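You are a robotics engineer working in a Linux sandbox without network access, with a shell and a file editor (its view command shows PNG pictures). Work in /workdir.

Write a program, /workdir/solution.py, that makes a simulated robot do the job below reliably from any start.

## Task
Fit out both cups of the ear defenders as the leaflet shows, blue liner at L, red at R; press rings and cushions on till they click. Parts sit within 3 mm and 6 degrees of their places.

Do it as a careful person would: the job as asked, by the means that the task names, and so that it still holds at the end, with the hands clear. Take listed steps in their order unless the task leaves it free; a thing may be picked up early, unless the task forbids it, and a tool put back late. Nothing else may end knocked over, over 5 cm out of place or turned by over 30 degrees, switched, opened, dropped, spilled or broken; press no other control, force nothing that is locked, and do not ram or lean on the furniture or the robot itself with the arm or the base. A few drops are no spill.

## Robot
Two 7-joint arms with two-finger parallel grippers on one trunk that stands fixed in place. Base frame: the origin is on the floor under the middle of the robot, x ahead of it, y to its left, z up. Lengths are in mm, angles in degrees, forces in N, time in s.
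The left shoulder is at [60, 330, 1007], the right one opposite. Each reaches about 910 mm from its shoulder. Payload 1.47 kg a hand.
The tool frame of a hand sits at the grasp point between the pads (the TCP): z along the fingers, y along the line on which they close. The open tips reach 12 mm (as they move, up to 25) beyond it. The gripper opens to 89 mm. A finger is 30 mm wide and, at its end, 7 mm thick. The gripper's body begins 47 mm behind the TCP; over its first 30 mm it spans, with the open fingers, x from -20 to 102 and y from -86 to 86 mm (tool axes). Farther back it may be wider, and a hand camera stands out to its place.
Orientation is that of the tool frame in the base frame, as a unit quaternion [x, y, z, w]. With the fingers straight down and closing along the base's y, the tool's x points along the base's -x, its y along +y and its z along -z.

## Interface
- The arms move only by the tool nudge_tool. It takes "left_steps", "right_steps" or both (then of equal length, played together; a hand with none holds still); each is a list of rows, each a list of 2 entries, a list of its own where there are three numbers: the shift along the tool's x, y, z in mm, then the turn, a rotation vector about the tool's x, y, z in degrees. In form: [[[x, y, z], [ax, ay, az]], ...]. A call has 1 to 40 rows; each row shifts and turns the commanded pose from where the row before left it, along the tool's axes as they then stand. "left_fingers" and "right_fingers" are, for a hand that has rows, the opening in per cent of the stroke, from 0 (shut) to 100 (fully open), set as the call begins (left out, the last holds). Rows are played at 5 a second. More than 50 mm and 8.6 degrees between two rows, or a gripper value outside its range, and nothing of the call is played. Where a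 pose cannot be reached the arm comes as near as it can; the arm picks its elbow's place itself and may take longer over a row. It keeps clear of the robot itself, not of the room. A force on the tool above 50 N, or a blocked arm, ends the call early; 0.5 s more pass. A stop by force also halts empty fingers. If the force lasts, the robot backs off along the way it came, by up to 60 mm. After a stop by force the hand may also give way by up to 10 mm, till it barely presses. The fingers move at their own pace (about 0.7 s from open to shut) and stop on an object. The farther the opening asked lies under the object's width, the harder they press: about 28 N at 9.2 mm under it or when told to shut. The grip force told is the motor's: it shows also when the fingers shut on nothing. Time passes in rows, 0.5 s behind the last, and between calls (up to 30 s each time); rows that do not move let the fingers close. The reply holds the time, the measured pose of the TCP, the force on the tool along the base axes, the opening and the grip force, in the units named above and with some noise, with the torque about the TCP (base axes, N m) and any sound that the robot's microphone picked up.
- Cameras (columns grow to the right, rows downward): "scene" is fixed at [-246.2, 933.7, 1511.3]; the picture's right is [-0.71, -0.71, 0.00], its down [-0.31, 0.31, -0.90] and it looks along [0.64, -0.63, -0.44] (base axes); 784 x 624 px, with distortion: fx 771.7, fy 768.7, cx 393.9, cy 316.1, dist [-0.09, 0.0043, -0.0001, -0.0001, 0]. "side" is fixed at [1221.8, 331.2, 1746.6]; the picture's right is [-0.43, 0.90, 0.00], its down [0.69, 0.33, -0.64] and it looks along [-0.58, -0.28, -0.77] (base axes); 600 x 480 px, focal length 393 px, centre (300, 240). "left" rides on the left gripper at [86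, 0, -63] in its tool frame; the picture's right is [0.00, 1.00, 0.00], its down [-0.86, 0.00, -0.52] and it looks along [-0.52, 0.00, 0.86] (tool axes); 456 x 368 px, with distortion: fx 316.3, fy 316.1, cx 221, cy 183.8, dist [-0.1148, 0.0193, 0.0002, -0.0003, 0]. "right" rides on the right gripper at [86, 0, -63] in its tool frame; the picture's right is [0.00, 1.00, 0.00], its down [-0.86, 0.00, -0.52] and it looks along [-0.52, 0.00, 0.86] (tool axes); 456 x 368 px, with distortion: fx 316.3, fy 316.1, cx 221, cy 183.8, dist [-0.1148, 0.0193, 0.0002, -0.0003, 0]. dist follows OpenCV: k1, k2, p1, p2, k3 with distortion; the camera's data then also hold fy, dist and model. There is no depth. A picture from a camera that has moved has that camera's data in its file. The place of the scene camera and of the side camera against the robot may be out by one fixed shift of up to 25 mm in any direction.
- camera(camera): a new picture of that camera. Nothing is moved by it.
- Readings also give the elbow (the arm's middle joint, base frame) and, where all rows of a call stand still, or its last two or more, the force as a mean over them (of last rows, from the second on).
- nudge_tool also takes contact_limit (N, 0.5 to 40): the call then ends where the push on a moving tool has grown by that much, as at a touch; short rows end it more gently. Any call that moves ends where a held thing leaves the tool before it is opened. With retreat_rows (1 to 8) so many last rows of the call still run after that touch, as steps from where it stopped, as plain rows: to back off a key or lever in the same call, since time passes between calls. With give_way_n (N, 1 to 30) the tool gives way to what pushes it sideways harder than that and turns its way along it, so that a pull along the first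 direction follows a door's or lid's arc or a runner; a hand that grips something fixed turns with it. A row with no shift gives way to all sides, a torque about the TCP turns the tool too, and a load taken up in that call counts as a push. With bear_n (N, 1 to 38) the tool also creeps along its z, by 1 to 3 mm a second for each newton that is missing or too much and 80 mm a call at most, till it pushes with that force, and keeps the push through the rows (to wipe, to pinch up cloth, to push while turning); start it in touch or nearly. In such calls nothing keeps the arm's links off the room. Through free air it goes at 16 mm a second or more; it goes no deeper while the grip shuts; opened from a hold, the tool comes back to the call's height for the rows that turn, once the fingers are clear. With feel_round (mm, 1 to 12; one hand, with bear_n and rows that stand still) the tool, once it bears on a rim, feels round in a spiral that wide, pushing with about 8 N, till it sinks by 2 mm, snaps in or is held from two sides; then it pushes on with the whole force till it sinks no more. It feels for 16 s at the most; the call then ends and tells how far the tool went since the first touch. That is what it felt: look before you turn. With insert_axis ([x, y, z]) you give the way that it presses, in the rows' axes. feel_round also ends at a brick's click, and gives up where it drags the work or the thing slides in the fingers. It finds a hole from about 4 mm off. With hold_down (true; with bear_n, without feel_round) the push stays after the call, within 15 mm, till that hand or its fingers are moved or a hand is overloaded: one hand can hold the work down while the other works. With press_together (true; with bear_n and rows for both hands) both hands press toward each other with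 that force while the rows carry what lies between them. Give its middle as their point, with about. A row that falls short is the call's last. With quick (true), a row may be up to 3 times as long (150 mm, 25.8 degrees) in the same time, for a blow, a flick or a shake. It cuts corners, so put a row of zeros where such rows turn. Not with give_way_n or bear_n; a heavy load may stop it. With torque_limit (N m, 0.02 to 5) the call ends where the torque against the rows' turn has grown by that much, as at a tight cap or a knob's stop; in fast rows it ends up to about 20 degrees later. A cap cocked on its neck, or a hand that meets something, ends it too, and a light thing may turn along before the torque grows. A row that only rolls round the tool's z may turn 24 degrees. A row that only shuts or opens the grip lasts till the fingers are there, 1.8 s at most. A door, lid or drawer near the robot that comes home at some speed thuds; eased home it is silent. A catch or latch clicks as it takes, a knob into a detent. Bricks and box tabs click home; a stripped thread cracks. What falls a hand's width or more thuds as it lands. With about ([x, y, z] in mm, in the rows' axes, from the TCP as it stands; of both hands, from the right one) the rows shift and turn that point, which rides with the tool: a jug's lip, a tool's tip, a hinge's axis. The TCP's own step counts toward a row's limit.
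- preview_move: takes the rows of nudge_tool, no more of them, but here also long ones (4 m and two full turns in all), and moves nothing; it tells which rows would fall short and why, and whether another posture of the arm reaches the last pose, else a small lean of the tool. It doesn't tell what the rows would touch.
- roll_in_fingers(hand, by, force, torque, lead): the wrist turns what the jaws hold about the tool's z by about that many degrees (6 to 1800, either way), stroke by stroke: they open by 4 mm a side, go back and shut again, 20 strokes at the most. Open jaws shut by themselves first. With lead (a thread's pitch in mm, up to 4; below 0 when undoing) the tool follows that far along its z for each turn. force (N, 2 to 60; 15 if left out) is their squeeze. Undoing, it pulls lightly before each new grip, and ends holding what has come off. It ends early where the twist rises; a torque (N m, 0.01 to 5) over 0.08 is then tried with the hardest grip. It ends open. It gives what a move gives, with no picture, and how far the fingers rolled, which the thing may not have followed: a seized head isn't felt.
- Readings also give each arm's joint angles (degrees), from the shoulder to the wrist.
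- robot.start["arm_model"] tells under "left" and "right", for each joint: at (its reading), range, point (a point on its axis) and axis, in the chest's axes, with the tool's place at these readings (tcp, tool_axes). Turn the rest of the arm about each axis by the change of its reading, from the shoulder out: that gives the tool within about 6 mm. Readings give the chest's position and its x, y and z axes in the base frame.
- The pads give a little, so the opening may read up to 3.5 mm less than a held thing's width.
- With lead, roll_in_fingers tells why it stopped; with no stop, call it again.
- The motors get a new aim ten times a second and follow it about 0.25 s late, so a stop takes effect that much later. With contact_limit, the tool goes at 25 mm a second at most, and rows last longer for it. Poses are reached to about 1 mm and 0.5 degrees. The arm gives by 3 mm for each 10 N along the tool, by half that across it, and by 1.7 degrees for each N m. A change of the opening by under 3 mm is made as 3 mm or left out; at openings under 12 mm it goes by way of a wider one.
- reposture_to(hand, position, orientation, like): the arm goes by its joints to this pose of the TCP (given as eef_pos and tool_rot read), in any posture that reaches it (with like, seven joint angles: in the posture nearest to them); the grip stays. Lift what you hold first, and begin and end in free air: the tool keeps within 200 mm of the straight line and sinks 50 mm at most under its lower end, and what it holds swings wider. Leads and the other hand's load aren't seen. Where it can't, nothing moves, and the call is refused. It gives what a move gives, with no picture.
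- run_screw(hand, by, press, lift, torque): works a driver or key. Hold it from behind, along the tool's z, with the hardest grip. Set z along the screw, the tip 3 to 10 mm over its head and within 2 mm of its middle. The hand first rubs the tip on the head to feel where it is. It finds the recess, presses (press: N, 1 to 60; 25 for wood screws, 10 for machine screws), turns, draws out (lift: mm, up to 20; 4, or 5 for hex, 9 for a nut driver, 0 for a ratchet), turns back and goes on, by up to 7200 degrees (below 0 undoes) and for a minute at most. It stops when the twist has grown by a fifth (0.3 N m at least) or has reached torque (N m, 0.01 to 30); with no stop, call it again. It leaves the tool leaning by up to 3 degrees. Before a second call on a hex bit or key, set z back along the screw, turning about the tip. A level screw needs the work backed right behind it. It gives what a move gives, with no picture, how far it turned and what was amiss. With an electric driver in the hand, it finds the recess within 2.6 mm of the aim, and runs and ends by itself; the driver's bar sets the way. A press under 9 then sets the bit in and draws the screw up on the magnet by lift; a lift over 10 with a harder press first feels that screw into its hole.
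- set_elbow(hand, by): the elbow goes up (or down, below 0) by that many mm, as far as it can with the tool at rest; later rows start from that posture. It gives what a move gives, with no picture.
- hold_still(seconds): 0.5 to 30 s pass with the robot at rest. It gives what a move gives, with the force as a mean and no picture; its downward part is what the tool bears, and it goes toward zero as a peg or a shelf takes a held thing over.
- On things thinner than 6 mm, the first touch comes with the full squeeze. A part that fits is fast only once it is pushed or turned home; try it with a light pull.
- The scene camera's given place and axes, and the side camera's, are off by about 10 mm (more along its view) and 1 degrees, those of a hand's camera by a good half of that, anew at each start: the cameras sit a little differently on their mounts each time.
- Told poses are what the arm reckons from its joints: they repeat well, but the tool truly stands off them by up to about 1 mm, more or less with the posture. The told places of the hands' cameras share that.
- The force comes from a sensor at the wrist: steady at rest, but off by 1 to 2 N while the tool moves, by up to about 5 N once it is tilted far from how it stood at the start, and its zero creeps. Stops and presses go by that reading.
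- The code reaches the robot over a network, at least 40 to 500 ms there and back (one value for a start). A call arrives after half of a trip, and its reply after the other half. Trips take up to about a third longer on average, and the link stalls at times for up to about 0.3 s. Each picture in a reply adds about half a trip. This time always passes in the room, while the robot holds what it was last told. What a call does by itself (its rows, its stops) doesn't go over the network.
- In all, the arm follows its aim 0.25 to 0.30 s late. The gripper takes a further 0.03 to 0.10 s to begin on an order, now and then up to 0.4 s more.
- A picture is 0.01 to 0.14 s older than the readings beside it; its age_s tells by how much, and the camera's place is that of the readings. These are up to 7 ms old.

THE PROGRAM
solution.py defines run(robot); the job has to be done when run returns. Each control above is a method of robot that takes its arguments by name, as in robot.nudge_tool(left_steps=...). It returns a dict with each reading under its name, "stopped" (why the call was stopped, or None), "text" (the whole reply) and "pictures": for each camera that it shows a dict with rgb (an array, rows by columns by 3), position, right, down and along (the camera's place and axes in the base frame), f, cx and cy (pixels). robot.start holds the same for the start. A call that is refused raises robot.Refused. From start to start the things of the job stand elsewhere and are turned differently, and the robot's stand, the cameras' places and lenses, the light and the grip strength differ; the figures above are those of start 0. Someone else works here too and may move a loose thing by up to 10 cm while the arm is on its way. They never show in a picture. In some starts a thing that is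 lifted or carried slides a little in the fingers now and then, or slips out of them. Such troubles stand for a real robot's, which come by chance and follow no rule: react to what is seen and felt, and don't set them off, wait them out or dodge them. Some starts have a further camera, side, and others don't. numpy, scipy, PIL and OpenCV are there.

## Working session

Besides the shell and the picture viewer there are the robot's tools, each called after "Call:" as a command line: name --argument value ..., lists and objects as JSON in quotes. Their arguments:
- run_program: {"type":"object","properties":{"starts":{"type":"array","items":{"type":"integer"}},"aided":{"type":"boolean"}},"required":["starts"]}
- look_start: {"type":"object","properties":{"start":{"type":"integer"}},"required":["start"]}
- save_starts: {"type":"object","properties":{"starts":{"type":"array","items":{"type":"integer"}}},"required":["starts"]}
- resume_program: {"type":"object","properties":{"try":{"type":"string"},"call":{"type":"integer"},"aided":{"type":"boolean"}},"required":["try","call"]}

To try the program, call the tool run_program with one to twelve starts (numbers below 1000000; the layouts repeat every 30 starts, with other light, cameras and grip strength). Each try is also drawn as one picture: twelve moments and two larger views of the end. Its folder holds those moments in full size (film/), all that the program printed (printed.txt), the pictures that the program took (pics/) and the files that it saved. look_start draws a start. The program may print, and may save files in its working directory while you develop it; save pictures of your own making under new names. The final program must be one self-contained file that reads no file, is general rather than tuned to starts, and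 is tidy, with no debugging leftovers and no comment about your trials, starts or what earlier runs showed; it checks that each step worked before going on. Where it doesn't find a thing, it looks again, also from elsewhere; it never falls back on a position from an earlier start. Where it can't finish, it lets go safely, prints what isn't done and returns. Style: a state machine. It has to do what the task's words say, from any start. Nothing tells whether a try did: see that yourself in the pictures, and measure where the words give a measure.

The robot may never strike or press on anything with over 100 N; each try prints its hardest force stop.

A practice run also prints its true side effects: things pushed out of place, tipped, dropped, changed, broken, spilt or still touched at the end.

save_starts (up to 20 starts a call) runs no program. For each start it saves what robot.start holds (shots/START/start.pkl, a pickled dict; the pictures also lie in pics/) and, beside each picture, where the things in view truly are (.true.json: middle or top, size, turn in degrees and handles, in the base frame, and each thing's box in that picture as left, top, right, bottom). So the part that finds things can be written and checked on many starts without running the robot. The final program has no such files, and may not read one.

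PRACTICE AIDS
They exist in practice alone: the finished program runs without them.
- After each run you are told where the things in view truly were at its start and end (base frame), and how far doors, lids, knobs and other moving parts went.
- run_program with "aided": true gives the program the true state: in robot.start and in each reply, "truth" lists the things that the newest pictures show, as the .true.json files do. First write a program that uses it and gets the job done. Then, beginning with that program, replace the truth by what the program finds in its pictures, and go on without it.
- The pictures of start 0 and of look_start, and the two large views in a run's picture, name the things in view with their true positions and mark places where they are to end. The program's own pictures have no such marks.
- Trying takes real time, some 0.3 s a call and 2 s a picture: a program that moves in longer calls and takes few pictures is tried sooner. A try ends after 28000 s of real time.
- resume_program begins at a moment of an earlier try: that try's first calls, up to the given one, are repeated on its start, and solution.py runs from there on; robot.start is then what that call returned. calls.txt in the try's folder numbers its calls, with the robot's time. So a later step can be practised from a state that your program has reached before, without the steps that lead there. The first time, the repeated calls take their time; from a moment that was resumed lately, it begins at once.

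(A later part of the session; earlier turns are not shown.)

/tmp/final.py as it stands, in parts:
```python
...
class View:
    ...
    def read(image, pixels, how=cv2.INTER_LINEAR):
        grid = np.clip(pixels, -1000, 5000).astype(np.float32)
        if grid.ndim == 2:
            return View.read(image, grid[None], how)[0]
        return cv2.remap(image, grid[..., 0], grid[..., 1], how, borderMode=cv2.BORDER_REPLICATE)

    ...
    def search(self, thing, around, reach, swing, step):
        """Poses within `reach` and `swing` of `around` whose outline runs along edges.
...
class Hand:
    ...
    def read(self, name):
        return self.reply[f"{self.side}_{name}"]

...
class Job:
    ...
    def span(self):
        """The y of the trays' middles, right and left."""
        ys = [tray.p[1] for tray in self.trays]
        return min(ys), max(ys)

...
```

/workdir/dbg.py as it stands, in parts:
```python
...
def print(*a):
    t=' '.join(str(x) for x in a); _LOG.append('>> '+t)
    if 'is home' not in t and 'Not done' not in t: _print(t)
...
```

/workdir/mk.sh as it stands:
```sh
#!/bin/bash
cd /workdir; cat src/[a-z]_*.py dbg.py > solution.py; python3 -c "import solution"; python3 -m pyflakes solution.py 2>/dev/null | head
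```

```bash
cd /workdir && ls runs/029_start112 runs/029_start112/pics | head -30; ls runs/029_start112/pics | wc -l; head -30 runs/029_start122/calls.txt | cut -c1-220; for s in $(seq 112 123); do echo $s $(ls runs/029_start$s/pics/*.png | wc -l) $(wc -l < runs/029_start$s/calls.txt); done
```

```text
runs/029_start112:
calls.txt
film
film.png
pics
printed.txt
solution.py

runs/029_start112/pics:
000_left.json
000_left.png
000_right.json
000_right.png
000_scene.json
000_scene.png
000_side.json
000_side.png
007_left.json
007_left.png
010_left.json
010_left.png
012_left.json
012_left.png
015_left.json
015_left.png
017_left.json
017_left.png
020_left.json
020_left.png
023_right.json
148
1 1.1 s set_elbow
2 7.5 s nudge_tool
3 13.9 s nudge_tool
4 15.9 s nudge_tool
5 15.9 s camera
6 20.6 s nudge_tool
7 20.7 s camera
8 22.9 s nudge_tool
9 23.0 s camera
10 24.3 s set_elbow
11 27.5 s nudge_tool
12 27.6 s camera
13 29.8 s nudge_tool
14 29.9 s camera
15 36.4 s nudge_tool
16 36.4 s camera
17 39.7 s nudge_tool
18 41.7 s nudge_tool
19 41.8 s camera
20 46.7 s nudge_tool
21 46.7 s camera
22 49.0 s nudge_tool
23 49.1 s camera
24 50.2 s set_elbow
25 53.5 s nudge_tool
26 53.6 s camera
27 55.8 s nudge_tool
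28 55.9 s camera
29 62.6 s nudge_tool
30 62.7 s camera
112 74 274
113 67 256
114 73 281
115 69 264
116 69 261
117 70 262
118 69 263
119 67 253
120 72 274
121 69 266
122 85 335
123 69 259
```

View /workdir/runs/029_start122/film.png

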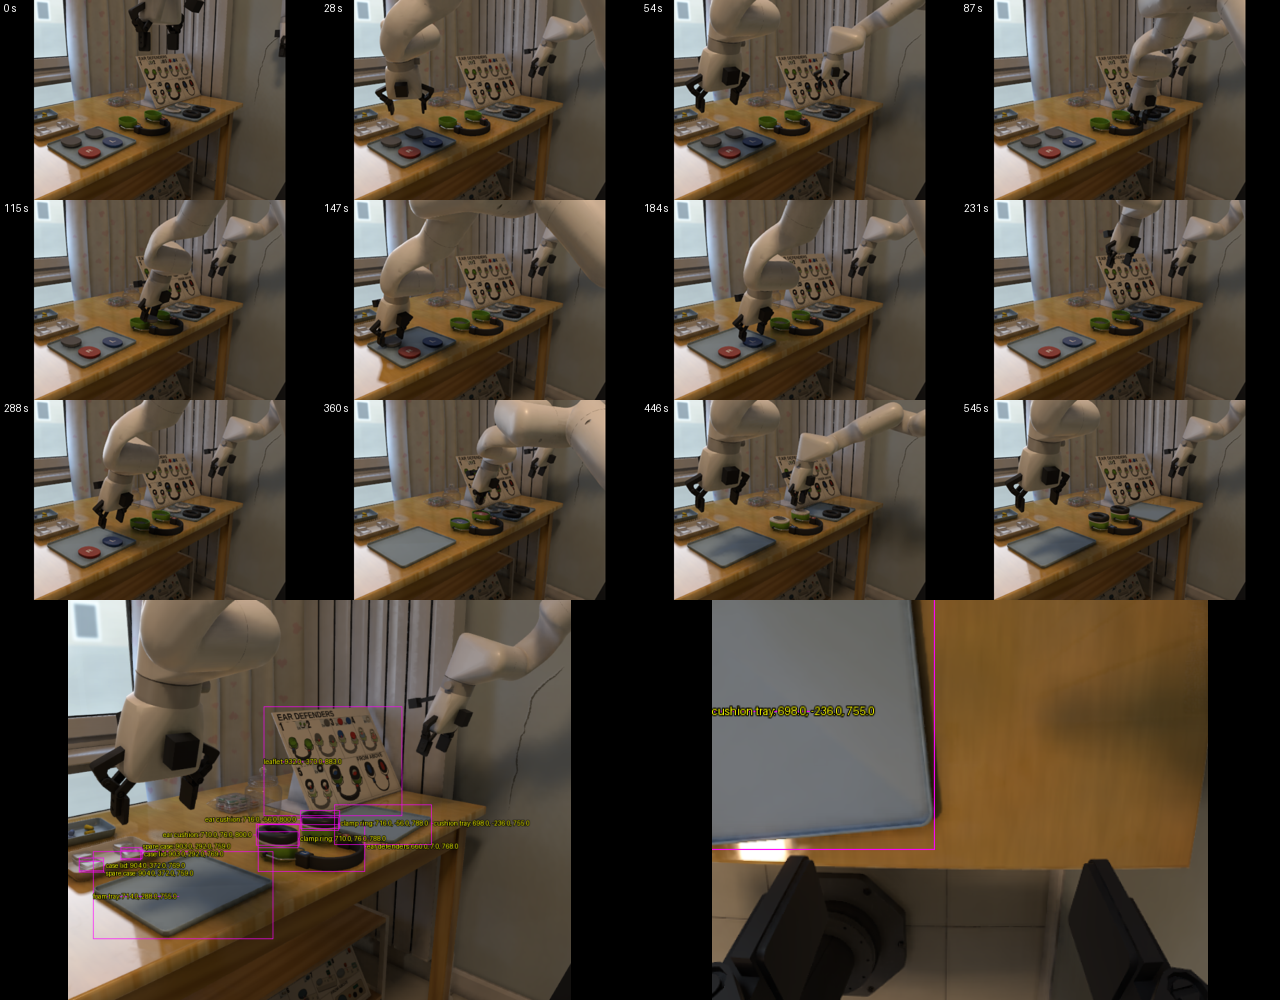

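```bash
cd /workdir && cat > t41.py <<'E'
import sys,glob,cv2,numpy as np
run=sys.argv[1]
ims=[]
for d in sorted(glob.glob(f'runs/{run}_start*'),key=lambda d:int(d.split('start')[-1])):
    f=sorted(p for p in glob.glob(d+'/pics/*.png') if '000_' not in p)[-1]
    im=cv2.imread(f); im=cv2.resize(im,(400,323))
    im=np.clip(im*(110/ im.mean()),0,255).astype(np.uint8)
    cv2.putText(im,d.split('start')[-1],(5,22),0,0.7,(0,255,255),2); ims.append(im)
while len(ims)%4: ims.append(0*ims[0])
cv2.imwrite('view/ends.png',np.vstack([np.hstack(ims[i:i+4]) for i in range(0,len(ims),4)]))
E
python3 t41.py 029
cat > t42.py <<'E'
import sys,glob,cv2,numpy as np
d,t0,t1=sys.argv[1],float(sys.argv[2]),float(sys.argv[3])
T={int(l.split()[0]):float(l.split()[1]) for l in open(f'runs/{d}/calls.txt')}
ims=[]
for f in sorted(glob.glob(f'runs/{d}/pics/*.png')):
    n=int(f.split('/')[-1][:3])
    if n and t0<=T[n]<=t1:
        im=cv2.resize(cv2.imread(f),(266,215)); im=np.clip(im*(110/ im.mean()),0,255).astype(np.uint8)
        cv2.putText(im,f'{n} {T[n]:.0f}s',(5,18),0,0.55,(0,255,255),2); ims.append(im)
while len(ims)%6: ims.append(0*ims[0])
cv2.imwrite('view/span.png',np.vstack([np.hstack(ims[i:i+6]) for i in range(0,len(ims),6)]))
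E
python3 t42.py 029_start122 135 290
```

```text
Traceback (most recent call last):
  File "/workdir/t42.py", line 7, in <module>
    if n and t0<=T[n]<=t1:
                 ~^^^
KeyError: 338
```

View /workdir/view/ends.png

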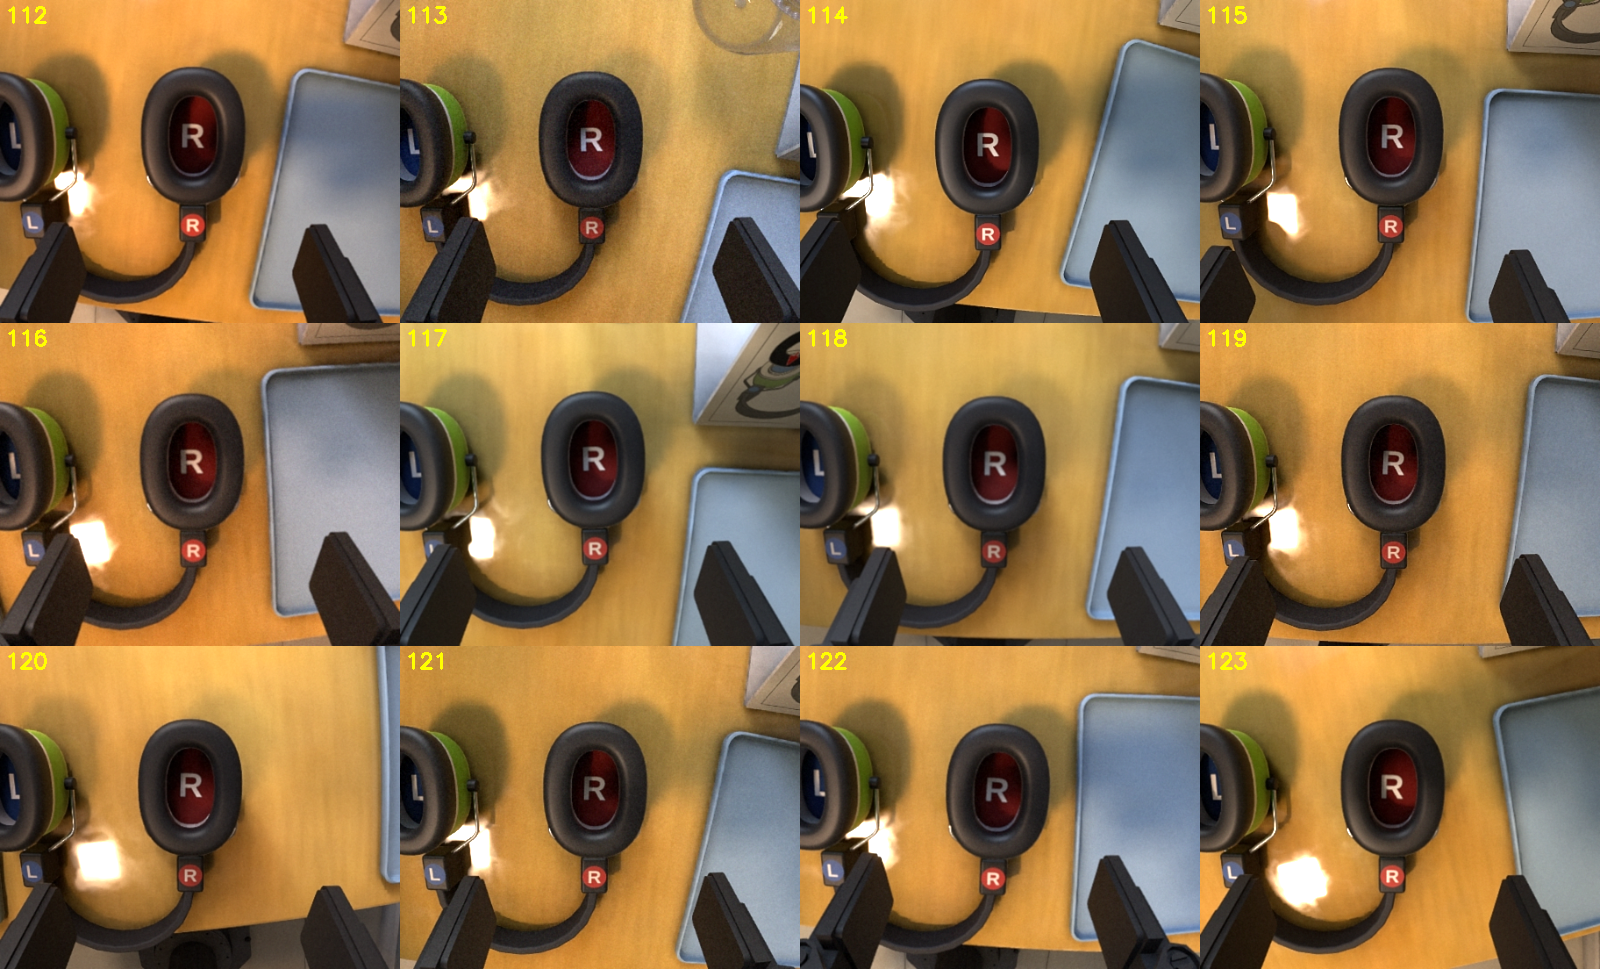

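View /workdir/view/span.png

```text
The path /workdir/view/span.png does not exist. Please provide a valid path.
```

```bash
cd /workdir && cat > t42.py <<'E'
import sys,glob,cv2,numpy as np
d,t0,t1=sys.argv[1],float(sys.argv[2]),float(sys.argv[3])
T=[float(l.split()[1]) for l in open(f'runs/{d}/calls.txt') if 'camera' in l]
fs=[f for f in sorted(glob.glob(f'runs/{d}/pics/*.png')) if '/000_' not in f]
print(len(T),len(fs))
ims=[]
for k,(f,t) in enumerate(zip(fs,T)):
    if t0<=t<=t1:
        im=cv2.resize(cv2.imread(f),(266,215)); im=np.clip(im*(110/ im.mean()),0,255).astype(np.uint8)
        cv2.putText(im,f'{k} {t:.0f}s',(5,18),0,0.55,(0,255,255),2); ims.append(im)
while len(ims)%6: ims.append(0*ims[0])
cv2.imwrite('view/span.png',np.vstack([np.hstack(ims[i:i+6]) for i in range(0,len(ims),6)]))
E
python3 t42.py 029_start122 135 290
```

```text
81 81
```

View /workdir/view/span.png

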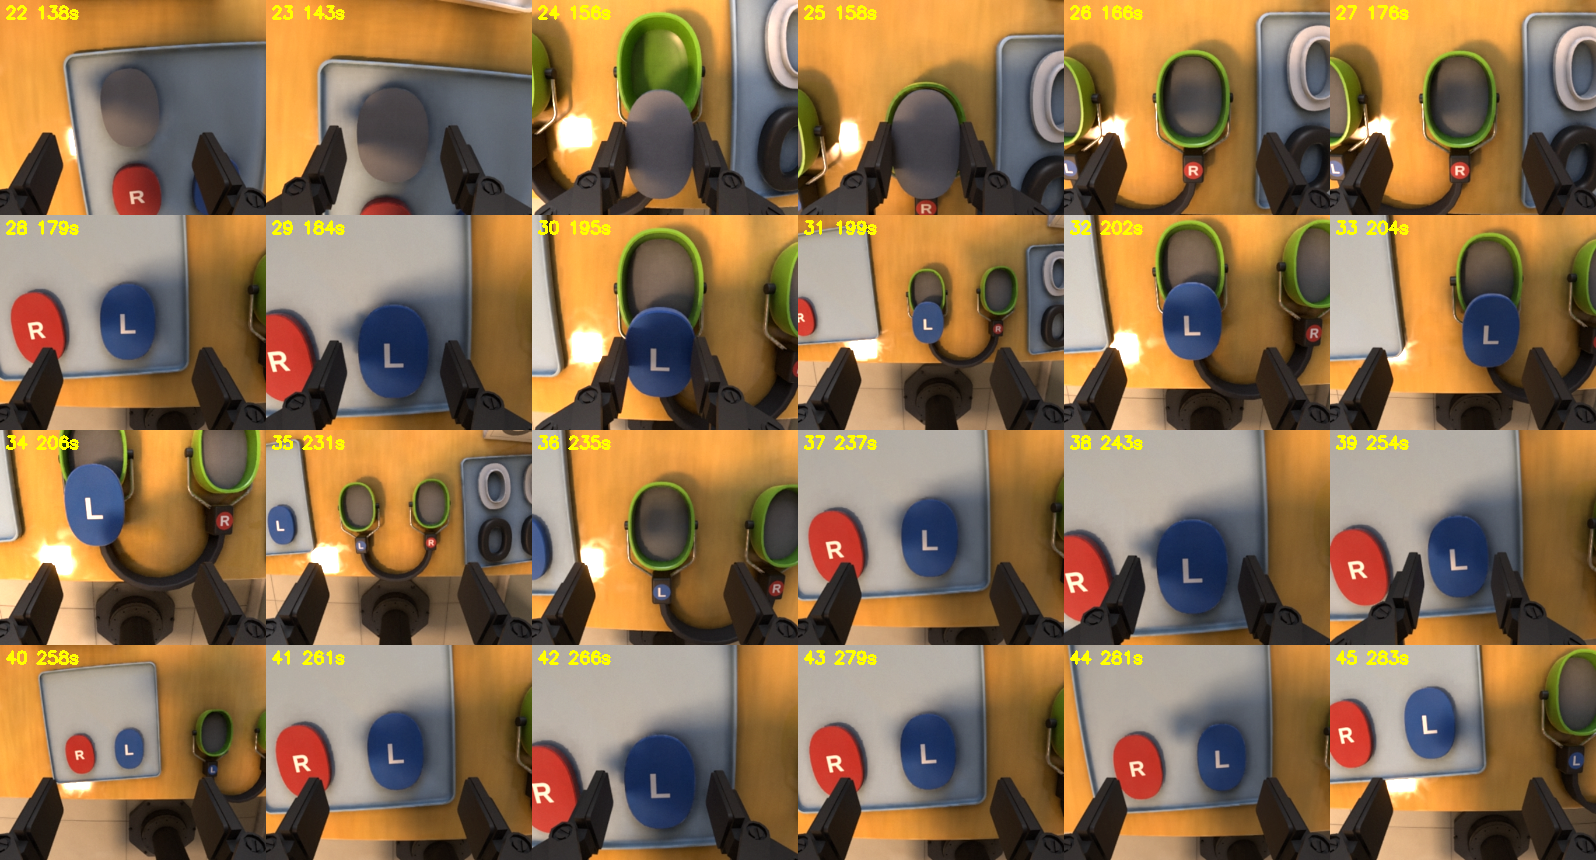

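```bash
cd /workdir && awk '$2>236 && $2<300' runs/029_start122/calls.txt | tr '\n' ';' | cut -c1-1500; ./mk.sh
```

```text
134 237.3 s nudge_tool;135 237.3 s camera;136 239.8 s nudge_tool;137 242.8 s nudge_tool;138 242.9 s camera;139 244.2 s nudge_tool;140 246.2 s nudge_tool;141 248.1 s nudge_tool;142 249.3 s nudge_tool;143 250.7 s nudge_tool;144 251.5 s nudge_tool;145 254.0 s nudge_tool;146 254.1 s camera;147 255.7 s nudge_tool;148 257.7 s nudge_tool;149 257.7 s camera;150 260.7 s nudge_tool;151 260.7 s camera;152 263.2 s nudge_tool;153 266.0 s nudge_tool;154 266.1 s camera;155 267.4 s nudge_tool;156 269.4 s nudge_tool;157 271.4 s nudge_tool;158 272.2 s nudge_tool;159 273.4 s nudge_tool;160 274.2 s nudge_tool;161 275.6 s nudge_tool;162 277.4 s nudge_tool;163 278.6 s nudge_tool;164 278.7 s camera;165 281.3 s nudge_tool;166 281.3 s camera;167 283.0 s nudge_tool;168 283.0 s camera;169 287.8 s nudge_tool;170 290.6 s nudge_tool;171 291.8 s nudge_tool;172 293.8 s nudge_tool;173 295.2 s nudge_tool;174 296.0 s nudge_tool;175 297.8 s nudge_tool;
```

Call:
run_program --starts '[122]'

```text
start 122: the program ran to its end; ended at 454 s after 274 calls; force stops 0; side effects: none; picture: runs/030_start122/film.png
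truly, at the start (base frame, mm): ear defenders middle [690.0, 40.0, 768.0], turned -97.0 degrees; damper pad middle [762.0, 339.0, 762.0], turned -81.0 degrees; cup liner middle [666.0, 238.0, 759.0], turned -88.0 degrees; damper pad middle [770.0, 246.0, 762.0], turned -88.0 degrees; cup liner middle [659.0, 331.0, 759.0], turned -82.0 degrees; clamp ring middle [745.0, -183.0, 762.0], turned -81.0 degrees; ear cushion middle [640.0, -194.0, 763.0], turned -86.0 degrees; clamp ring middle [756.0, -278.0, 762.0], turned -86.0 degrees; ear cushion middle [651.0, -290.0, 763.0], turned -82.0 degrees; foam tray middle [714.0, 288.0, 755.0], turned -85.0 degrees
truly, at the end (base frame, mm): ear defenders middle [660.0, 3.0, 768.0], turned -93.0 degrees; damper pad middle [710.0, -66.0, 762.0], turned -93.0 degrees; cup liner middle [716.0, 66.0, 775.0], turned -93.0 degrees; damper pad middle [717.0, 66.0, 762.0], turned -93.0 degrees; cup liner middle [710.0, -65.0, 775.0], turned -94.0 degrees; clamp ring middle [717.0, 66.0, 788.0], turned -93.0 degrees; ear cushion middle [717.0, 66.0, 800.0], turned -92.0 degrees; clamp ring middle [710.0, -66.0, 788.0], turned -92.0 degrees; ear cushion middle [710.0, -66.0, 800.0], turned -93.0 degrees; foam tray middle [714.0, 288.0, 755.0], turned -85.0 degrees; cushion tray middle [698.0, -236.0, 755.0], turned -84.0 degrees; leaflet middle [932.0, -370.0, 883.0], turned -90.0 degrees; case lid middle [904.0, 372.0, 769.0], turned to -0.0 degrees (shut 0.0, open 170.0); spare case middle [904.0, 372.0, 759.0], turned -83.0 degrees; case lid middle [903.0, 292.0, 769.0], turned to -0.0 degrees (shut 0.0, open 170.0); spare case middle [903.0, 292.0, 759.0], turned -96.0 degrees
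truly, parts that move: case lid turns from 0 (shut) to 170 (open) degrees: -0 at the start, -0 to -0 on the way, -0 at the end; case lid turns from 0 (shut) to 170 (open) degrees: -0 at the start, -0 to -0 on the way, -0 at the end; case lid turns from 0 (shut) to 170 (open) degrees: -0 at the start, -0 to -0 on the way, -0 at the end; case lid turns from 0 (shut) to 170 (open) degrees: -0 at the start, -0 to -0 on the way, -0 at the end; case lid turns from 0 (shut) to 170 (open) degrees: -0 at the start, -0 to -0 on the way, -0 at the end
Both cups are fitted out.
```

```bash
cd /workdir && cat > solution.py <<'E'
STILL=[[0,0,0],[0,0,0]]
def run(robot):
    def show(t,r):
        print(t,r['clock'],r['left_eef_pos'],'op',r['left_opening'],'g',r['left_grasp_force'],r['left_contact_force'],str(r.get('stopped'))[:70])
    show('start',robot.start)
    for ease in (0,3.5,7):
        show(f'shut{45+ease}',robot.nudge_tool(left_steps=[STILL]*3,left_fingers=(45+ease)/88.8*100))
        for k in range(3): show(' still',robot.nudge_tool(left_steps=[STILL]))
E
```

```text
(no output)
```

Call:
resume_program --try "029_start122" --call 140

```text
start 122: the program ran to its end; ended at 259 s after 12 calls; force stops 0; side effects: muff liner l is still touched; picture: runs/031_start122/film.png
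truly, at the start (base frame, mm): ear defenders middle [690.0, 40.0, 768.0], turned -97.0 degrees; damper pad middle [762.0, 339.0, 762.0], turned -81.0 degrees; cup liner middle [666.0, 238.0, 759.0], turned -88.0 degrees; damper pad middle [770.0, 246.0, 762.0], turned -88.0 degrees; cup liner middle [659.0, 331.0, 759.0], turned -82.0 degrees; clamp ring middle [745.0, -183.0, 762.0], turned -81.0 degrees; ear cushion middle [640.0, -194.0, 763.0], turned -86.0 degrees; clamp ring middle [756.0, -278.0, 762.0], turned -86.0 degrees; ear cushion middle [651.0, -290.0, 763.0], turned -82.0 degrees; foam tray middle [714.0, 288.0, 755.0], turned -85.0 degrees
truly, at the end (base frame, mm): ear defenders middle [654.0, 7.0, 768.0], turned -87.0 degrees; damper pad middle [711.0, -56.0, 762.0], turned -87.0 degrees; cup liner middle [670.0, 236.0, 759.0], turned -87.0 degrees; damper pad middle [704.0, 75.0, 762.0], turned -87.0 degrees; cup liner middle [659.0, 331.0, 759.0], turned -82.0 degrees; clamp ring middle [745.0, -183.0, 762.0], turned -81.0 degrees; ear cushion middle [640.0, -194.0, 763.0], turned -86.0 degrees; clamp ring middle [756.0, -278.0, 762.0], turned -86.0 degrees; ear cushion middle [651.0, -290.0, 763.0], turned -82.0 degrees; foam tray middle [714.0, 288.0, 755.0], turned -85.0 degrees; cushion tray middle [698.0, -236.0, 755.0], turned -84.0 degrees; case lid middle [903.0, 292.0, 769.0], turned to -0.0 degrees (shut 0.0, open 170.0); spare case middle [903.0, 292.0, 759.0], turned -96.0 degrees; case lid middle [904.0, 372.0, 769.0], turned to -0.0 degrees (shut 0.0, open 170.0); spare case middle [904.0, 372.0, 759.0], turned -83.0 degrees; sorting tray middle [930.0, 330.0, 761.0], turned -88.0 degrees
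truly, parts that move: case lid turns from 0 (shut) to 170 (open) degrees: -0 at the start, -0 to -0 on the way, -0 at the end; case lid turns from 0 (shut) to 170 (open) degrees: -0 at the start, -0 to -0 on the way, -0 at the end; case lid turns from 0 (shut) to 170 (open) degrees: -0 at the start, -0 to -0 on the way, -0 at the end; case lid turns from 0 (shut) to 170 (open) degrees: -0 at the start, -0 to -0 on the way, -0 at the end; case lid turns from 0 (shut) to 170 (open) degrees: -0 at the start, -0 to -0 on the way, -0 at the end
start 246.2 [667.6, 235.5, 783.3] op 66.2 g 0.0 [-0.2, -0.5, 0.1] None
shut45 248.1 [667.3, 235.5, 783.1] op 47.4 g 2.0 [-0.1, -0.7, -0.1] None
 still 249.3 [667.2, 235.5, 783.3] op 46.2 g 6.0 [-0.1, -0.3, 0.1] stopped in row 1 (left hand): the held thing left the tool; the comman
 still 250.7 [667.0, 235.4, 784.0] op 45.5 g 2.1 [-0.5, -0.7, 1.2] None
 still 251.5 [667.0, 235.4, 784.0] op 45.5 g 2.0 [0.1, -0.7, 1.1] None
shut48.5 252.7 [666.9, 235.4, 782.7] op 49.2 g 1.5 [-0.1, -0.4, -0.3] None
 still 253.5 [667.0, 235.5, 782.8] op 49.2 g 1.1 [-0.1, -1.0, -0.1] None
 still 254.3 [667.0, 235.5, 782.8] op 49.2 g 0.9 [-0.1, -0.8, -0.4] None
 still 255.1 [667.0, 235.4, 782.8] op 49.2 g 0.8 [-0.2, -0.5, -0.3] None
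shut52 256.3 [667.0, 235.5, 782.7] op 52.5 g 1.3 [-0.1, -0.4, -0.4] None
 still 257.1 [667.0, 235.5, 782.7] op 52.5 g 0.7 [0.1, -0.4, -0.3] None
 still 257.9 [667.0, 235.5, 782.7] op 52.5 g 1.1 [-0.1, -0.5, -0.4] None
 still 258.7 [667.0, 235.5, 782.7] op 52.5 g 1.0 [-0.1, -0.6, -0.1] None
```

Call:
resume_program --try "029_start122" --call 156

```text
start 122: the program ran to its end; ended at 281 s after 12 calls; force stops 0; side effects: muff liner l is still touched; picture: runs/032_start122/film.png
truly, at the start (base frame, mm): ear defenders middle [690.0, 40.0, 768.0], turned -97.0 degrees; damper pad middle [762.0, 339.0, 762.0], turned -81.0 degrees; cup liner middle [666.0, 238.0, 759.0], turned -88.0 degrees; damper pad middle [770.0, 246.0, 762.0], turned -88.0 degrees; cup liner middle [659.0, 331.0, 759.0], turned -82.0 degrees; clamp ring middle [745.0, -183.0, 762.0], turned -81.0 degrees; ear cushion middle [640.0, -194.0, 763.0], turned -86.0 degrees; clamp ring middle [756.0, -278.0, 762.0], turned -86.0 degrees; ear cushion middle [651.0, -290.0, 763.0], turned -82.0 degrees; foam tray middle [714.0, 288.0, 755.0], turned -85.0 degrees
truly, at the end (base frame, mm): ear defenders middle [654.0, 7.0, 768.0], turned -87.0 degrees; damper pad middle [711.0, -56.0, 762.0], turned -87.0 degrees; cup liner middle [670.0, 235.0, 759.0], turned -86.0 degrees; damper pad middle [704.0, 75.0, 762.0], turned -87.0 degrees; cup liner middle [659.0, 331.0, 759.0], turned -82.0 degrees; clamp ring middle [745.0, -183.0, 762.0], turned -81.0 degrees; ear cushion middle [640.0, -194.0, 763.0], turned -86.0 degrees; clamp ring middle [756.0, -278.0, 762.0], turned -86.0 degrees; ear cushion middle [651.0, -290.0, 763.0], turned -82.0 degrees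; foam tray middle [714.0, 288.0, 755.0], turned -85.0 degrees; cushion tray middle [698.0, -236.0, 755.0], turned -84.0 degrees; case lid middle [903.0, 292.0, 769.0], turned to -0.0 degrees (shut 0.0, open 170.0); spare case middle [903.0, 292.0, 759.0], turned -96.0 degrees; case lid middle [904.0, 372.0, 769.0], turned to -0.0 degrees (shut 0.0, open 170.0); spare case middle [904.0, 372.0, 759.0], turned -83.0 degrees; sorting tray middle [930.0, 330.0, 761.0], turned -88.0 degrees
truly, parts that move: case lid turns from 0 (shut) to 170 (open) degrees: -0 at the start, -0 to -0 on the way, -0 at the end; case lid turns from 0 (shut) to 170 (open) degrees: -0 at the start, -0 to -0 on the way, -0 at the end
start 269.4 [669.1, 233.8, 783.2] op 66.2 g 0.0 [-0.1, -0.4, -0.2] None
shut45 271.4 [668.6, 233.9, 783.1] op 47.7 g 4.5 [-1.2, -0.3, 1.4] stopped in row 3 (left hand): the held thing left the tool; the comman
 still 272.2 [668.4, 234.0, 783.3] op 45.9 g 1.3 [-0.4, -0.6, 0.5] None
 still 273.0 [668.5, 234.0, 783.3] op 45.9 g 1.4 [-0.4, -0.3, 0.2] None
 still 273.8 [668.5, 234.0, 783.3] op 45.9 g 1.8 [-0.3, -0.6, 0.5] None
shut48.5 275.0 [668.5, 233.9, 783.3] op 49.2 g 1.5 [-0.4, -0.6, -0.2] None
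 still 275.8 [668.5, 234.0, 783.3] op 49.2 g 1.0 [-0.2, -0.7, -0.4] None
 still 276.6 [668.5, 234.0, 783.3] op 49.2 g 1.1 [-0.2, -0.3, -0.2] None
 still 277.4 [668.5, 234.0, 783.3] op 49.2 g 0.8 [-0.2, -0.4, 0.0] None
shut52 278.6 [668.5, 234.0, 783.3] op 52.5 g 1.0 [-0.3, -0.6, -0.1] None
 still 279.4 [668.5, 234.0, 783.3] op 52.5 g 0.5 [-0.4, -0.4, 0.1] None
 still 280.2 [668.5, 233.9, 783.4] op 52.5 g 0.9 [-0.1, -0.4, 0.1] None
 still 281.0 [668.5, 234.0, 783.4] op 52.9 g 0.8 [-0.3, -0.5, -0.2] None
```

```bash
cd /workdir && cp old/final_v17.py solution.py; grep -E " n3 o(4|5)[0-9] |  n1  | n1   " runs/030_start122/log.txt | cut -c1-130 | head -40
```

```text
  127 l n3 o44  [761.5 244.4 757.9] y2 l20 op45.5 g3.5 F[ 0 -1  1] j[ 8 48 -1 84 -5 28 13] e295  
  128 l n1   [761.5 244.4 757.9] y2 l20 op45.5 g3.8 F[ 0 -1  1] j[ 8 48 -1 84 -5 28 13] e295  
  168 l n3 o44  [754.2 337.4 757.8] y9 l20 op45.5 g3.4 F[-1  0  0] j[ 2 46 -3 88 -2 26 11] e323  
  168 l n1   [754.2 337.4 757.8] y9 l20 op45.5 g3.8 F[-1  0  0] j[ 2 46 -3 88 -2 26 11] e323  
  209 l n3 o45  [658.  236.5 756.4] y2 l20 op45.5 g2.0 F[0 0 0] j[ 13  32  -4 113  -6  16  18] e288  
  210 l n1   [658.  236.5 756.4] y2 l20 op45.5 g2.0 F[0 0 1] j[ 13  32  -4 113  -6  16  18] e288  
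  247 l n3 o45  [650.9 328.7 755.8] y8 l20 op45.5 g1.9 F[ 0 -1  0] j[  6  30  -6 117  -2  13  12] e315  
  248 l n1   [651.  328.7 755.8] y8 l20 op45.5 g2.1 F[ 0 -1  0] j[  6  30  -6 117  -2  13  12] e315  
  296 r n3 o54  [ 737.5 -184.3  756.8] y9 l20 op64.0 g25.8 F[0 0 0] j[  7  46   6  89 -10  26  10] e-294  
  297 r n1   [ 737.5 -184.3  756.8] y9 l20 op64.0 g25.4 F[0 0 0] j[  7  46   6  89 -10  26  10] e-294  
  341 r n3 o54  [ 748.5 -278.8  756.5] y5 l20 op64.0 g25.4 F[0 0 0] j[ 1 46  4 90 -6 24  3] e-322  
  342 r n1   [ 748.5 -278.8  756.5] y5 l20 op64.0 g25.5 F[0 0 0] j[ 1 46  4 90 -6 24  3] e-322  
  382 r n3 o56  [ 631.8 -194.   759.2] y4 l20 op58.5 g6.4 F[0 0 2] j[ 15  29  -2 118  -8  13  17] e-283  
  383 r n1   [ 631.8 -194.   759.2] y4 l20 op58.5 g6.1 F[0 1 2] j[ 15  29  -2 118  -8  13  17] e-283  
  423 r n3 o56  [ 643.  -291.   760.2] y8 l20 op58.5 g6.6 F[-1  0  4] j[  0  29   4 119   1  13  -6] e-327  
  424 r n1   [ 643.  -291.   760.2] y8 l20 op58.5 g6.6 F[-1  0  4] j[  0  29   4 119   1  13  -6] e-327  
```

```bash
cd /workdir && awk '$2>178 && $2<200' runs/029_start122/calls.txt | tr '\n' ';'; echo; cat > t43.py <<'E'
import glob,re
n=0;tot=0
for d in sorted(glob.glob('runs/02[3-8]_start*')+glob.glob('runs/030*')):
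    try: L=open(d+'/log.txt').read().split('\n')
    except: continue
    st=None;i=0
    blocks=[];cur=[]
    for l in L:
        if l.startswith('== '):
            if cur: blocks.append(cur)
            cur=[l]
        else: cur.append(l)
    blocks.append(cur)
    for k,b in enumerate(blocks):
        if b[0].endswith(' pick'):
            g=[l for l in b if re.search(r' n3 o\d+ | n1  ',l)]
            if not g: continue
            tot+=1
            if sum(' n1 ' in l for l in g)>1:
                n+=1
                s=' | '.join((re.search(r' (n3 o\d+|n1)',l).group(1))+' '+' '.join(re.search(r'op([\d.]+) g([\d.]+)',l).groups())+('!' if 'STOP' in l else '') for l in g)
                nxt=[x[0].split()[-1] for x in blocks[k+1:k+4]]
                after=[' '.join(re.search(r'op([\d.]+) g([\d.]+)',l).groups()) for l in blocks[k+1] if ' op' in l][:3]
                gr=[l for l in b if '## grip' in l]
                print(d[5:],b[0][3:4],re.search(r'\(.*\)',gr[-1]).group(0) if gr else '',s,'=>',after,nxt)
print(n,tot)
E
python3 t43.py
```

```text
98 178.9 s nudge_tool;99 179.0 s camera;100 181.4 s nudge_tool;101 184.4 s nudge_tool;102 184.5 s camera;103 185.8 s nudge_tool;104 187.8 s nudge_tool;105 189.4 s nudge_tool;106 190.2 s nudge_tool;107 192.0 s nudge_tool;108 195.0 s nudge_tool;109 195.1 s camera;110 196.7 s nudge_tool;111 198.7 s nudge_tool;112 198.7 s camera;
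025_start101 2 ('sides', 0, -8, 0) n3 o45 43.5 11.2 | n1 45.3 2.6 | n3 o48 49.2 0.6 | n1 49.5 1.1 => ['49.2 1.3', '49.2 0.5'] ['put_down', 'recover', 'search_part']
025_start106 0 ('sides', 0, -8, 0) n3 o67 66.9 0.0 | n3 o44 45.3 8.2 | n1 45.6 3.1! | n3 o47 57.3 0.1 | n1 48.0 2.4 | n3 o51 51.6 0.7 | n1 51.6 0.7 | n3 o67 67.2 0.1 => ['67.2 0.0', '88.8 0.0', '88.8 0.1'] ['approach', 'size_up', 'pick']
025_start106 0 ('sides', 0, -8, 0) n3 o44 44.7 7.0 | n1 39.6 2.1 | n3 o47 48.3 2.4 | n1 48.3 1.9 => ['48.3 2.1', '48.3 2.3'] ['carry', 'set_in', 'check']
025_start106 1 ('sides', 0, -8, 0) n3 o67 66.9 0.1 | n3 o44 40.8 17.6 | n1 45.6 2.5! | n3 o47 48.0 2.4 | n1 48.0 2.5 => ['48.0 2.3', '48.0 2.3'] ['carry', 'set_in', 'check']
025_start108 1 ('sides', 0, -22, 0) n3 o39 36.9 19.0 | n1 37.2 0.0 | n3 o43 43.7 2.6 | n1 43.7 2.3 => ['43.7 2.6', '43.7 2.7', '43.7 2.5'] ['put_down', 'find_defenders', 'arrange']
025_start108 7 ('sides', 0, -8, 0) n3 o79 78.8 0.1 | n3 o56 54.1 20.6 | n1 58.0 5.2 | n3 o59 62.9 2.5 | n1 60.8 3.9! | n3 o63 63.7 6.5 | n1 64.5 7.7! => ['62.9 0.1', '62.4 0.0'] ['carry', 'recover', 'search_part']
027_start81 1 ('sides', 0, -8, 0) n3 o67 66.9 0.1 | n3 o44 44.5 6.3 | n1 39.2 11.8 | n3 o47 50.7 13.8 | n1 47.6 2.9! | n3 o51 51.2 1.5 | n1 51.2 0.9 => ['51.2 0.1'] ['carry', 'recover', 'search_part']
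027_start81 1 ('sides', 0, -8, 0) n3 o67 66.9 0.0 | n3 o44 47.3 1.6 | n1 44.5 5.3 | n3 o47 48.4 1.9 | n1 48.4 1.8 => ['48.4 1.8', '48.4 2.0'] ['carry', 'set_in', 'check']
027_start87 0 ('sides', 0, -8, 0) n3 o44 41.2 17.4 | n1 48.1 1.8 | n3 o47 48.5 2.8 | n1 48.5 2.2 => ['48.5 2.1', '48.5 2.3'] ['carry', 'set_in', 'check']
028_start102 0 ('sides', -60, -8, 0) n3 o57 60.4 7.2 | n1 62.4 10.3! | n3 o60 59.5 4.5 | n1 59.5 4.5 => ['59.2 4.1', '59.2 4.3', '59.2 3.8'] ['put_down', 'find_defenders', 'arrange']
028_start102 0 ('sides', 0, -8, 0) n3 o44 43.9 5.7 | n1 40.8 17.7 | n3 o47 53.5 2.1 | n1 48.4 2.0 | n3 o51 51.6 0.5 | n1 51.6 1.3 => ['51.6 0.9', '51.6 1.3'] ['carry', 'set_in', 'check']
028_start102 1 ('sides', 0, -8, 0) n3 o67 66.8 0.2 | n3 o44 45.1 7.3 | n1 47.5 8.1! | n3 o47 48.0 2.4 | n1 48.0 2.4 => ['48.0 2.5', '48.0 2.1'] ['carry', 'set_in', 'check']
028_start102 6 ('sides', 0, -8, 0) n3 o79 78.8 0.1 | n3 o56 54.0 20.3 | n1 58.0 6.6 | n3 o59 58.8 6.6 | n1 58.8 6.0 => ['58.3 6.2', '58.3 5.7'] ['carry', 'set_in', 'check']
028_start102 7 ('sides', 0, -8, 0) n3 o79 78.8 0.1 | n3 o56 54.4 21.4 | n1 57.6 8.2 | n3 o59 60.0 4.4 | n1 60.0 4.1 => ['60.0 4.0', '60.0 4.3'] ['carry', 'set_in', 'check']
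028_start93 2 ('sides', -75, -8, 0) n3 o60 63.2 12.1 | n1 61.9 9.5 | n3 o63 64.0 0.2 | n1 64.0 0.1 | n3 o87 86.8 0.0 => ['86.8 0.0', '86.8 0.0', '86.8 0.0'] ['approach', 'size_up', 'pick']
15 546
```

```bash
cd /workdir && cat > t44.py <<'E'
import re
for d in ['028_start102','027_start81','027_start87','025_start108','025_start106']:
    L=open(f'runs/{d}/log.txt').read().split('\n')
    C=[l.split() for l in open(f'runs/{d}/calls.txt')]
    nud=[c[0] for c in C if c[3]=='nudge_tool']
    pl=[l for l in L if re.match(r'  \d+ [lr] n\d+',l)]
    assert len(pl)==len(nud),(len(pl),len(nud))
    for i in range(1,len(pl)-3):
        if ' n3 o' in pl[i] and ' n1 ' in pl[i+1] and ' n3 o' in pl[i+2] and ' n1 ' in pl[i+3] and ' n1 ' not in pl[i-1]:
            print(d,'call before',int(nud[i])-1,pl[i][:22])
E
python3 t44.py
cat > solution.py <<'E'
STILL=[[0,0,0],[0,0,0]]
def run(robot):
    s=robot.start
    h='left' if s['left_eef_pos'][2]<s['right_eef_pos'][2] else 'right'
    o=s[h+'_opening']; shut=56 if o>72 else 44
    out=[]
    def play(n,op=None):
        k={h+'_steps':[STILL]*n}
        if op: k[h+'_fingers']=op/88.8*100
        r=robot.nudge_tool(**k)
        out.append(f"{'['+str(op)+']' if op else ''}{r[h+'_opening']}/{r[h+'_grasp_force']}{'!' if r['stopped'] else ''}")
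    play(3,shut)
    for k in range(8): play(1)
    play(3,shut+3.5)
    for k in range(2): play(1)
    play(3,shut)
    for k in range(4): play(1)
    print(' '.join(out))
E
```

```text
028_start102 call before 57   132 l n3 o57  [705.7
028_start102 call before 77   166 l n3 o44  [700.4
028_start102 call before 107   212 l n3 o44  [709.2
028_start102 call before 246   430 r n3 o56  [ 583.
028_start102 call before 275   474 r n3 o56  [ 587.
027_start81 call before 78   170 l n3 o44  [687.9
027_start81 call before 96   200 l n3 o44  [690.1
027_start87 call before 50   114 l n3 o44  [641.5Traceback (most recent call last):
  File "/workdir/t44.py", line 7, in <module>
    assert len(pl)==len(nud),(len(pl),len(nud))
           ^^^^^^^^^^^^^^^^^
AssertionError: (331, 347)
```

Call:
resume_program --try "028_start102" --call 77

```text
start 102: the program ran to its end; ended at 182 s after 17 calls; force stops 0; side effects: muff damper r is still touched; picture: runs/033_start102/film.png
truly, at the start (base frame, mm): ear defenders middle [685.0, 100.0, 768.0], turned 160.0 degrees; damper pad middle [717.0, 451.0, 762.0], turned -85.0 degrees; cup liner middle [614.0, 356.0, 759.0], turned -92.0 degrees; damper pad middle [718.0, 357.0, 762.0], turned -92.0 degrees; cup liner middle [613.0, 450.0, 759.0], turned -86.0 degrees; clamp ring middle [698.0, -125.0, 762.0], turned -85.0 degrees; ear cushion middle [592.0, -128.0, 763.0], turned -90.0 degrees; clamp ring middle [702.0, -221.0, 762.0], turned -90.0 degrees; ear cushion middle [596.0, -224.0, 763.0], turned -86.0 degrees; cushion tray middle [647.0, -174.0, 755.0], turned -88.0 degrees
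truly, at the end (base frame, mm): ear defenders middle [608.0, 67.0, 768.0], turned -85.0 degrees; damper pad middle [717.0, 451.0, 762.0], turned -85.0 degrees; cup liner middle [614.0, 356.0, 759.0], turned -92.0 degrees; damper pad middle [710.0, 366.0, 762.0], turned -67.0 degrees; cup liner middle [613.0, 450.0, 759.0], turned -86.0 degrees; clamp ring middle [698.0, -125.0, 762.0], turned -85.0 degrees; ear cushion middle [592.0, -128.0, 763.0], turned -90.0 degrees; clamp ring middle [702.0, -221.0, 762.0], turned -90.0 degrees; ear cushion middle [596.0, -224.0, 763.0], turned -86.0 degrees; foam tray middle [666.0, 404.0, 755.0], turned -89.0 degrees; case lid middle [853.0, 392.0, 769.0], turned to -0.0 degrees (shut 0.0, open 170.0); spare case middle [853.0, 392.0, 759.0], turned -96.0 degrees; case lid middle [854.0, 472.0, 769.0], turned to -0.0 degrees (shut 0.0, open 170.0); spare case middle [854.0, 472.0, 759.0], turned -83.0 degrees; sorting tray middle [880.0, 430.0, 761.0], turned -88.0 degrees; case lid middle [905.0, 385.0, 769.0], turned to -0.0 degrees (shut 0.0, open 170.0)
truly, parts that move: case lid turns from 0 (shut) to 170 (open) degrees: -0 at the start, -0 to -0 on the way, -0 at the end; case lid turns from 0 (shut) to 170 (open) degrees: -0 at the start, -0 to -0 on the way, -0 at the end; case lid turns from 0 (shut) to 170 (open) degrees: -0 at the start, -0 to -0 on the way, -0 at the end; case lid turns from 0 (shut) to 170 (open) degrees: -0 at the start, -0 to -0 on the way, -0 at the end
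[44]45.1/8.3! 40.8/0.0 44.9/3.4 44.9/4.4 44.9/3.7 44.9/4.0 44.9/3.7 44.9/4.0 44.9/3.2 [47.5]48.4/1.4 48.4/2.2 48.4/1.8 [44]43.2/5.1 43.2/5.1 43.2/5.0 43.2/4.6 43.2/5.5
```

Call:
resume_program --try "028_start102" --call 107

```text
start 102: the program ran to its end; ended at 226 s after 17 calls; force stops 0; side effects: muff damper l is still touched; picture: runs/034_start102/film.png
truly, at the start (base frame, mm): ear defenders middle [685.0, 100.0, 768.0], turned 160.0 degrees; damper pad middle [717.0, 451.0, 762.0], turned -85.0 degrees; cup liner middle [614.0, 356.0, 759.0], turned -92.0 degrees; damper pad middle [718.0, 357.0, 762.0], turned -92.0 degrees; cup liner middle [613.0, 450.0, 759.0], turned -86.0 degrees; clamp ring middle [698.0, -125.0, 762.0], turned -85.0 degrees; ear cushion middle [592.0, -128.0, 763.0], turned -90.0 degrees; clamp ring middle [702.0, -221.0, 762.0], turned -90.0 degrees; ear cushion middle [596.0, -224.0, 763.0], turned -86.0 degrees; cushion tray middle [647.0, -174.0, 755.0], turned -88.0 degrees
truly, at the end (base frame, mm): ear defenders middle [608.0, 67.0, 768.0], turned -85.0 degrees; damper pad middle [720.0, 452.0, 762.0], turned -85.0 degrees; cup liner middle [614.0, 356.0, 759.0], turned -92.0 degrees; damper pad middle [656.0, 137.0, 762.0], turned -86.0 degrees; cup liner middle [614.0, 450.0, 759.0], turned -86.0 degrees; clamp ring middle [698.0, -125.0, 762.0], turned -85.0 degrees; ear cushion middle [592.0, -128.0, 763.0], turned -90.0 degrees; clamp ring middle [702.0, -221.0, 762.0], turned -90.0 degrees; ear cushion middle [596.0, -224.0, 763.0], turned -86.0 degrees; foam tray middle [666.0, 404.0, 755.0], turned -89.0 degrees; case lid middle [854.0, 472.0, 769.0], turned to -0.0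 degrees (shut 0.0, open 170.0); spare case middle [854.0, 472.0, 759.0], turned -83.0 degrees; case lid middle [853.0, 392.0, 769.0], turned to -0.0 degrees (shut 0.0, open 170.0); spare case middle [853.0, 392.0, 759.0], turned -96.0 degrees; sorting tray middle [880.0, 430.0, 761.0], turned -88.0 degrees; case lid middle [907.0, 468.0, 769.0], turned to -0.0 degrees (shut 0.0, open 170.0)
truly, parts that move: case lid turns from 0 (shut) to 170 (open) degrees: -0 at the start, -0 to -0 on the way, -0 at the end; case lid turns from 0 (shut) to 170 (open) degrees: -0 at the start, -0 to -0 on the way, -0 at the end; case lid turns from 0 (shut) to 170 (open) degrees: -0 at the start, -0 to -0 on the way, -0 at the end; case lid turns from 0 (shut) to 170 (open) degrees: -0 at the start, -0 to -0 on the way, -0 at the end; case lid turns from 0 (shut) to 170 (open) degrees: -0 at the start, -0 to -0 on the way, -0 at the end
[44]44.4/5.2 41.2/17.5 45.1/10.0! 47.2/9.2! 45.1/3.1 45.1/3.9 45.1/3.6 45.1/3.5 45.1/3.6 [47.5]48.8/1.1 48.4/2.1 48.4/2.5 [44]43.2/4.9 43.2/4.8 43.2/5.0 43.2/4.9 43.2/4.6
```

Call:
resume_program --try "027_start81" --call 78

```text
start 81: the program ran to its end; ended at 188 s after 17 calls; force stops 0; side effects: muff damper l is still touched; picture: runs/035_start81/film.png
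truly, at the start (base frame, mm): ear defenders middle [680.0, 58.0, 768.0], turned -14.0 degrees; damper pad middle [697.0, 366.0, 762.0], turned -86.0 degrees; cup liner middle [594.0, 272.0, 759.0], turned -93.0 degrees; damper pad middle [698.0, 272.0, 762.0], turned -93.0 degrees; cup liner middle [593.0, 366.0, 759.0], turned -87.0 degrees; clamp ring middle [705.0, -148.0, 762.0], turned -90.0 degrees; ear cushion middle [599.0, -141.0, 763.0], turned -95.0 degrees; clamp ring middle [700.0, -243.0, 762.0], turned -95.0 degrees; ear cushion middle [594.0, -237.0, 763.0], turned -91.0 degrees; foam tray middle [646.0, 319.0, 755.0], turned -90.0 degrees; cushion tray middle [650.0, -192.0, 755.0], turned -93.0 degrees
truly, at the end (base frame, mm): ear defenders middle [622.0, 46.0, 768.0], turned -86.0 degrees; damper pad middle [703.0, 366.0, 762.0], turned -84.0 degrees; cup liner middle [594.0, 272.0, 759.0], turned -93.0 degrees; damper pad middle [671.0, 115.0, 762.0], turned -86.0 degrees; cup liner middle [594.0, 366.0, 759.0], turned -87.0 degrees; clamp ring middle [705.0, -148.0, 762.0], turned -90.0 degrees; ear cushion middle [599.0, -141.0, 763.0], turned -95.0 degrees; clamp ring middle [700.0, -243.0, 762.0], turned -95.0 degrees; ear cushion middle [594.0, -237.0, 763.0], turned -91.0 degrees; foam tray middle [646.0, 319.0, 755.0], turned -90.0 degrees; case lid middle [853.0, 342.0, 769.0], turned to -0.0 degrees (shut 0.0, open 170.0); spare case middle [853.0, 342.0, 759.0], turned -96.0 degrees; case lid middle [854.0, 422.0, 769.0], turned to -0.0 degrees (shut 0.0, open 170.0); spare case middle [854.0, 422.0, 759.0], turned -83.0 degrees; sorting tray middle [880.0, 380.0, 761.0], turned -88.0 degrees; case lid middle [905.0, 335.0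, 769.0], turned to -0.0 degrees (shut 0.0, open 170.0)
truly, parts that move: case lid turns from 0 (shut) to 170 (open) degrees: -0 at the start, -0 to -0 on the way, -0 at the end; case lid turns from 0 (shut) to 170 (open) degrees: -0 at the start, -0 to -0 on the way, -0 at the end; case lid turns from 0 (shut) to 170 (open) degrees: -0 at the start, -0 to -0 on the way, -0 at the end; case lid turns from 0 (shut) to 170 (open) degrees: -0 at the start, -0 to -0 on the way, -0 at the end
[44]44.5/5.7 39.2/13.1 47.9/9.8! 43.7/9.1 47.6/8.3! 43.1/4.5 43.1/4.8 43.1/5.2 43.1/5.1 [47.5]48.4/1.9 48.4/2.5 48.4/2.0 [44]42.8/0.0 44.8/5.9 44.8/4.3 44.8/3.8 44.8/4.1
```

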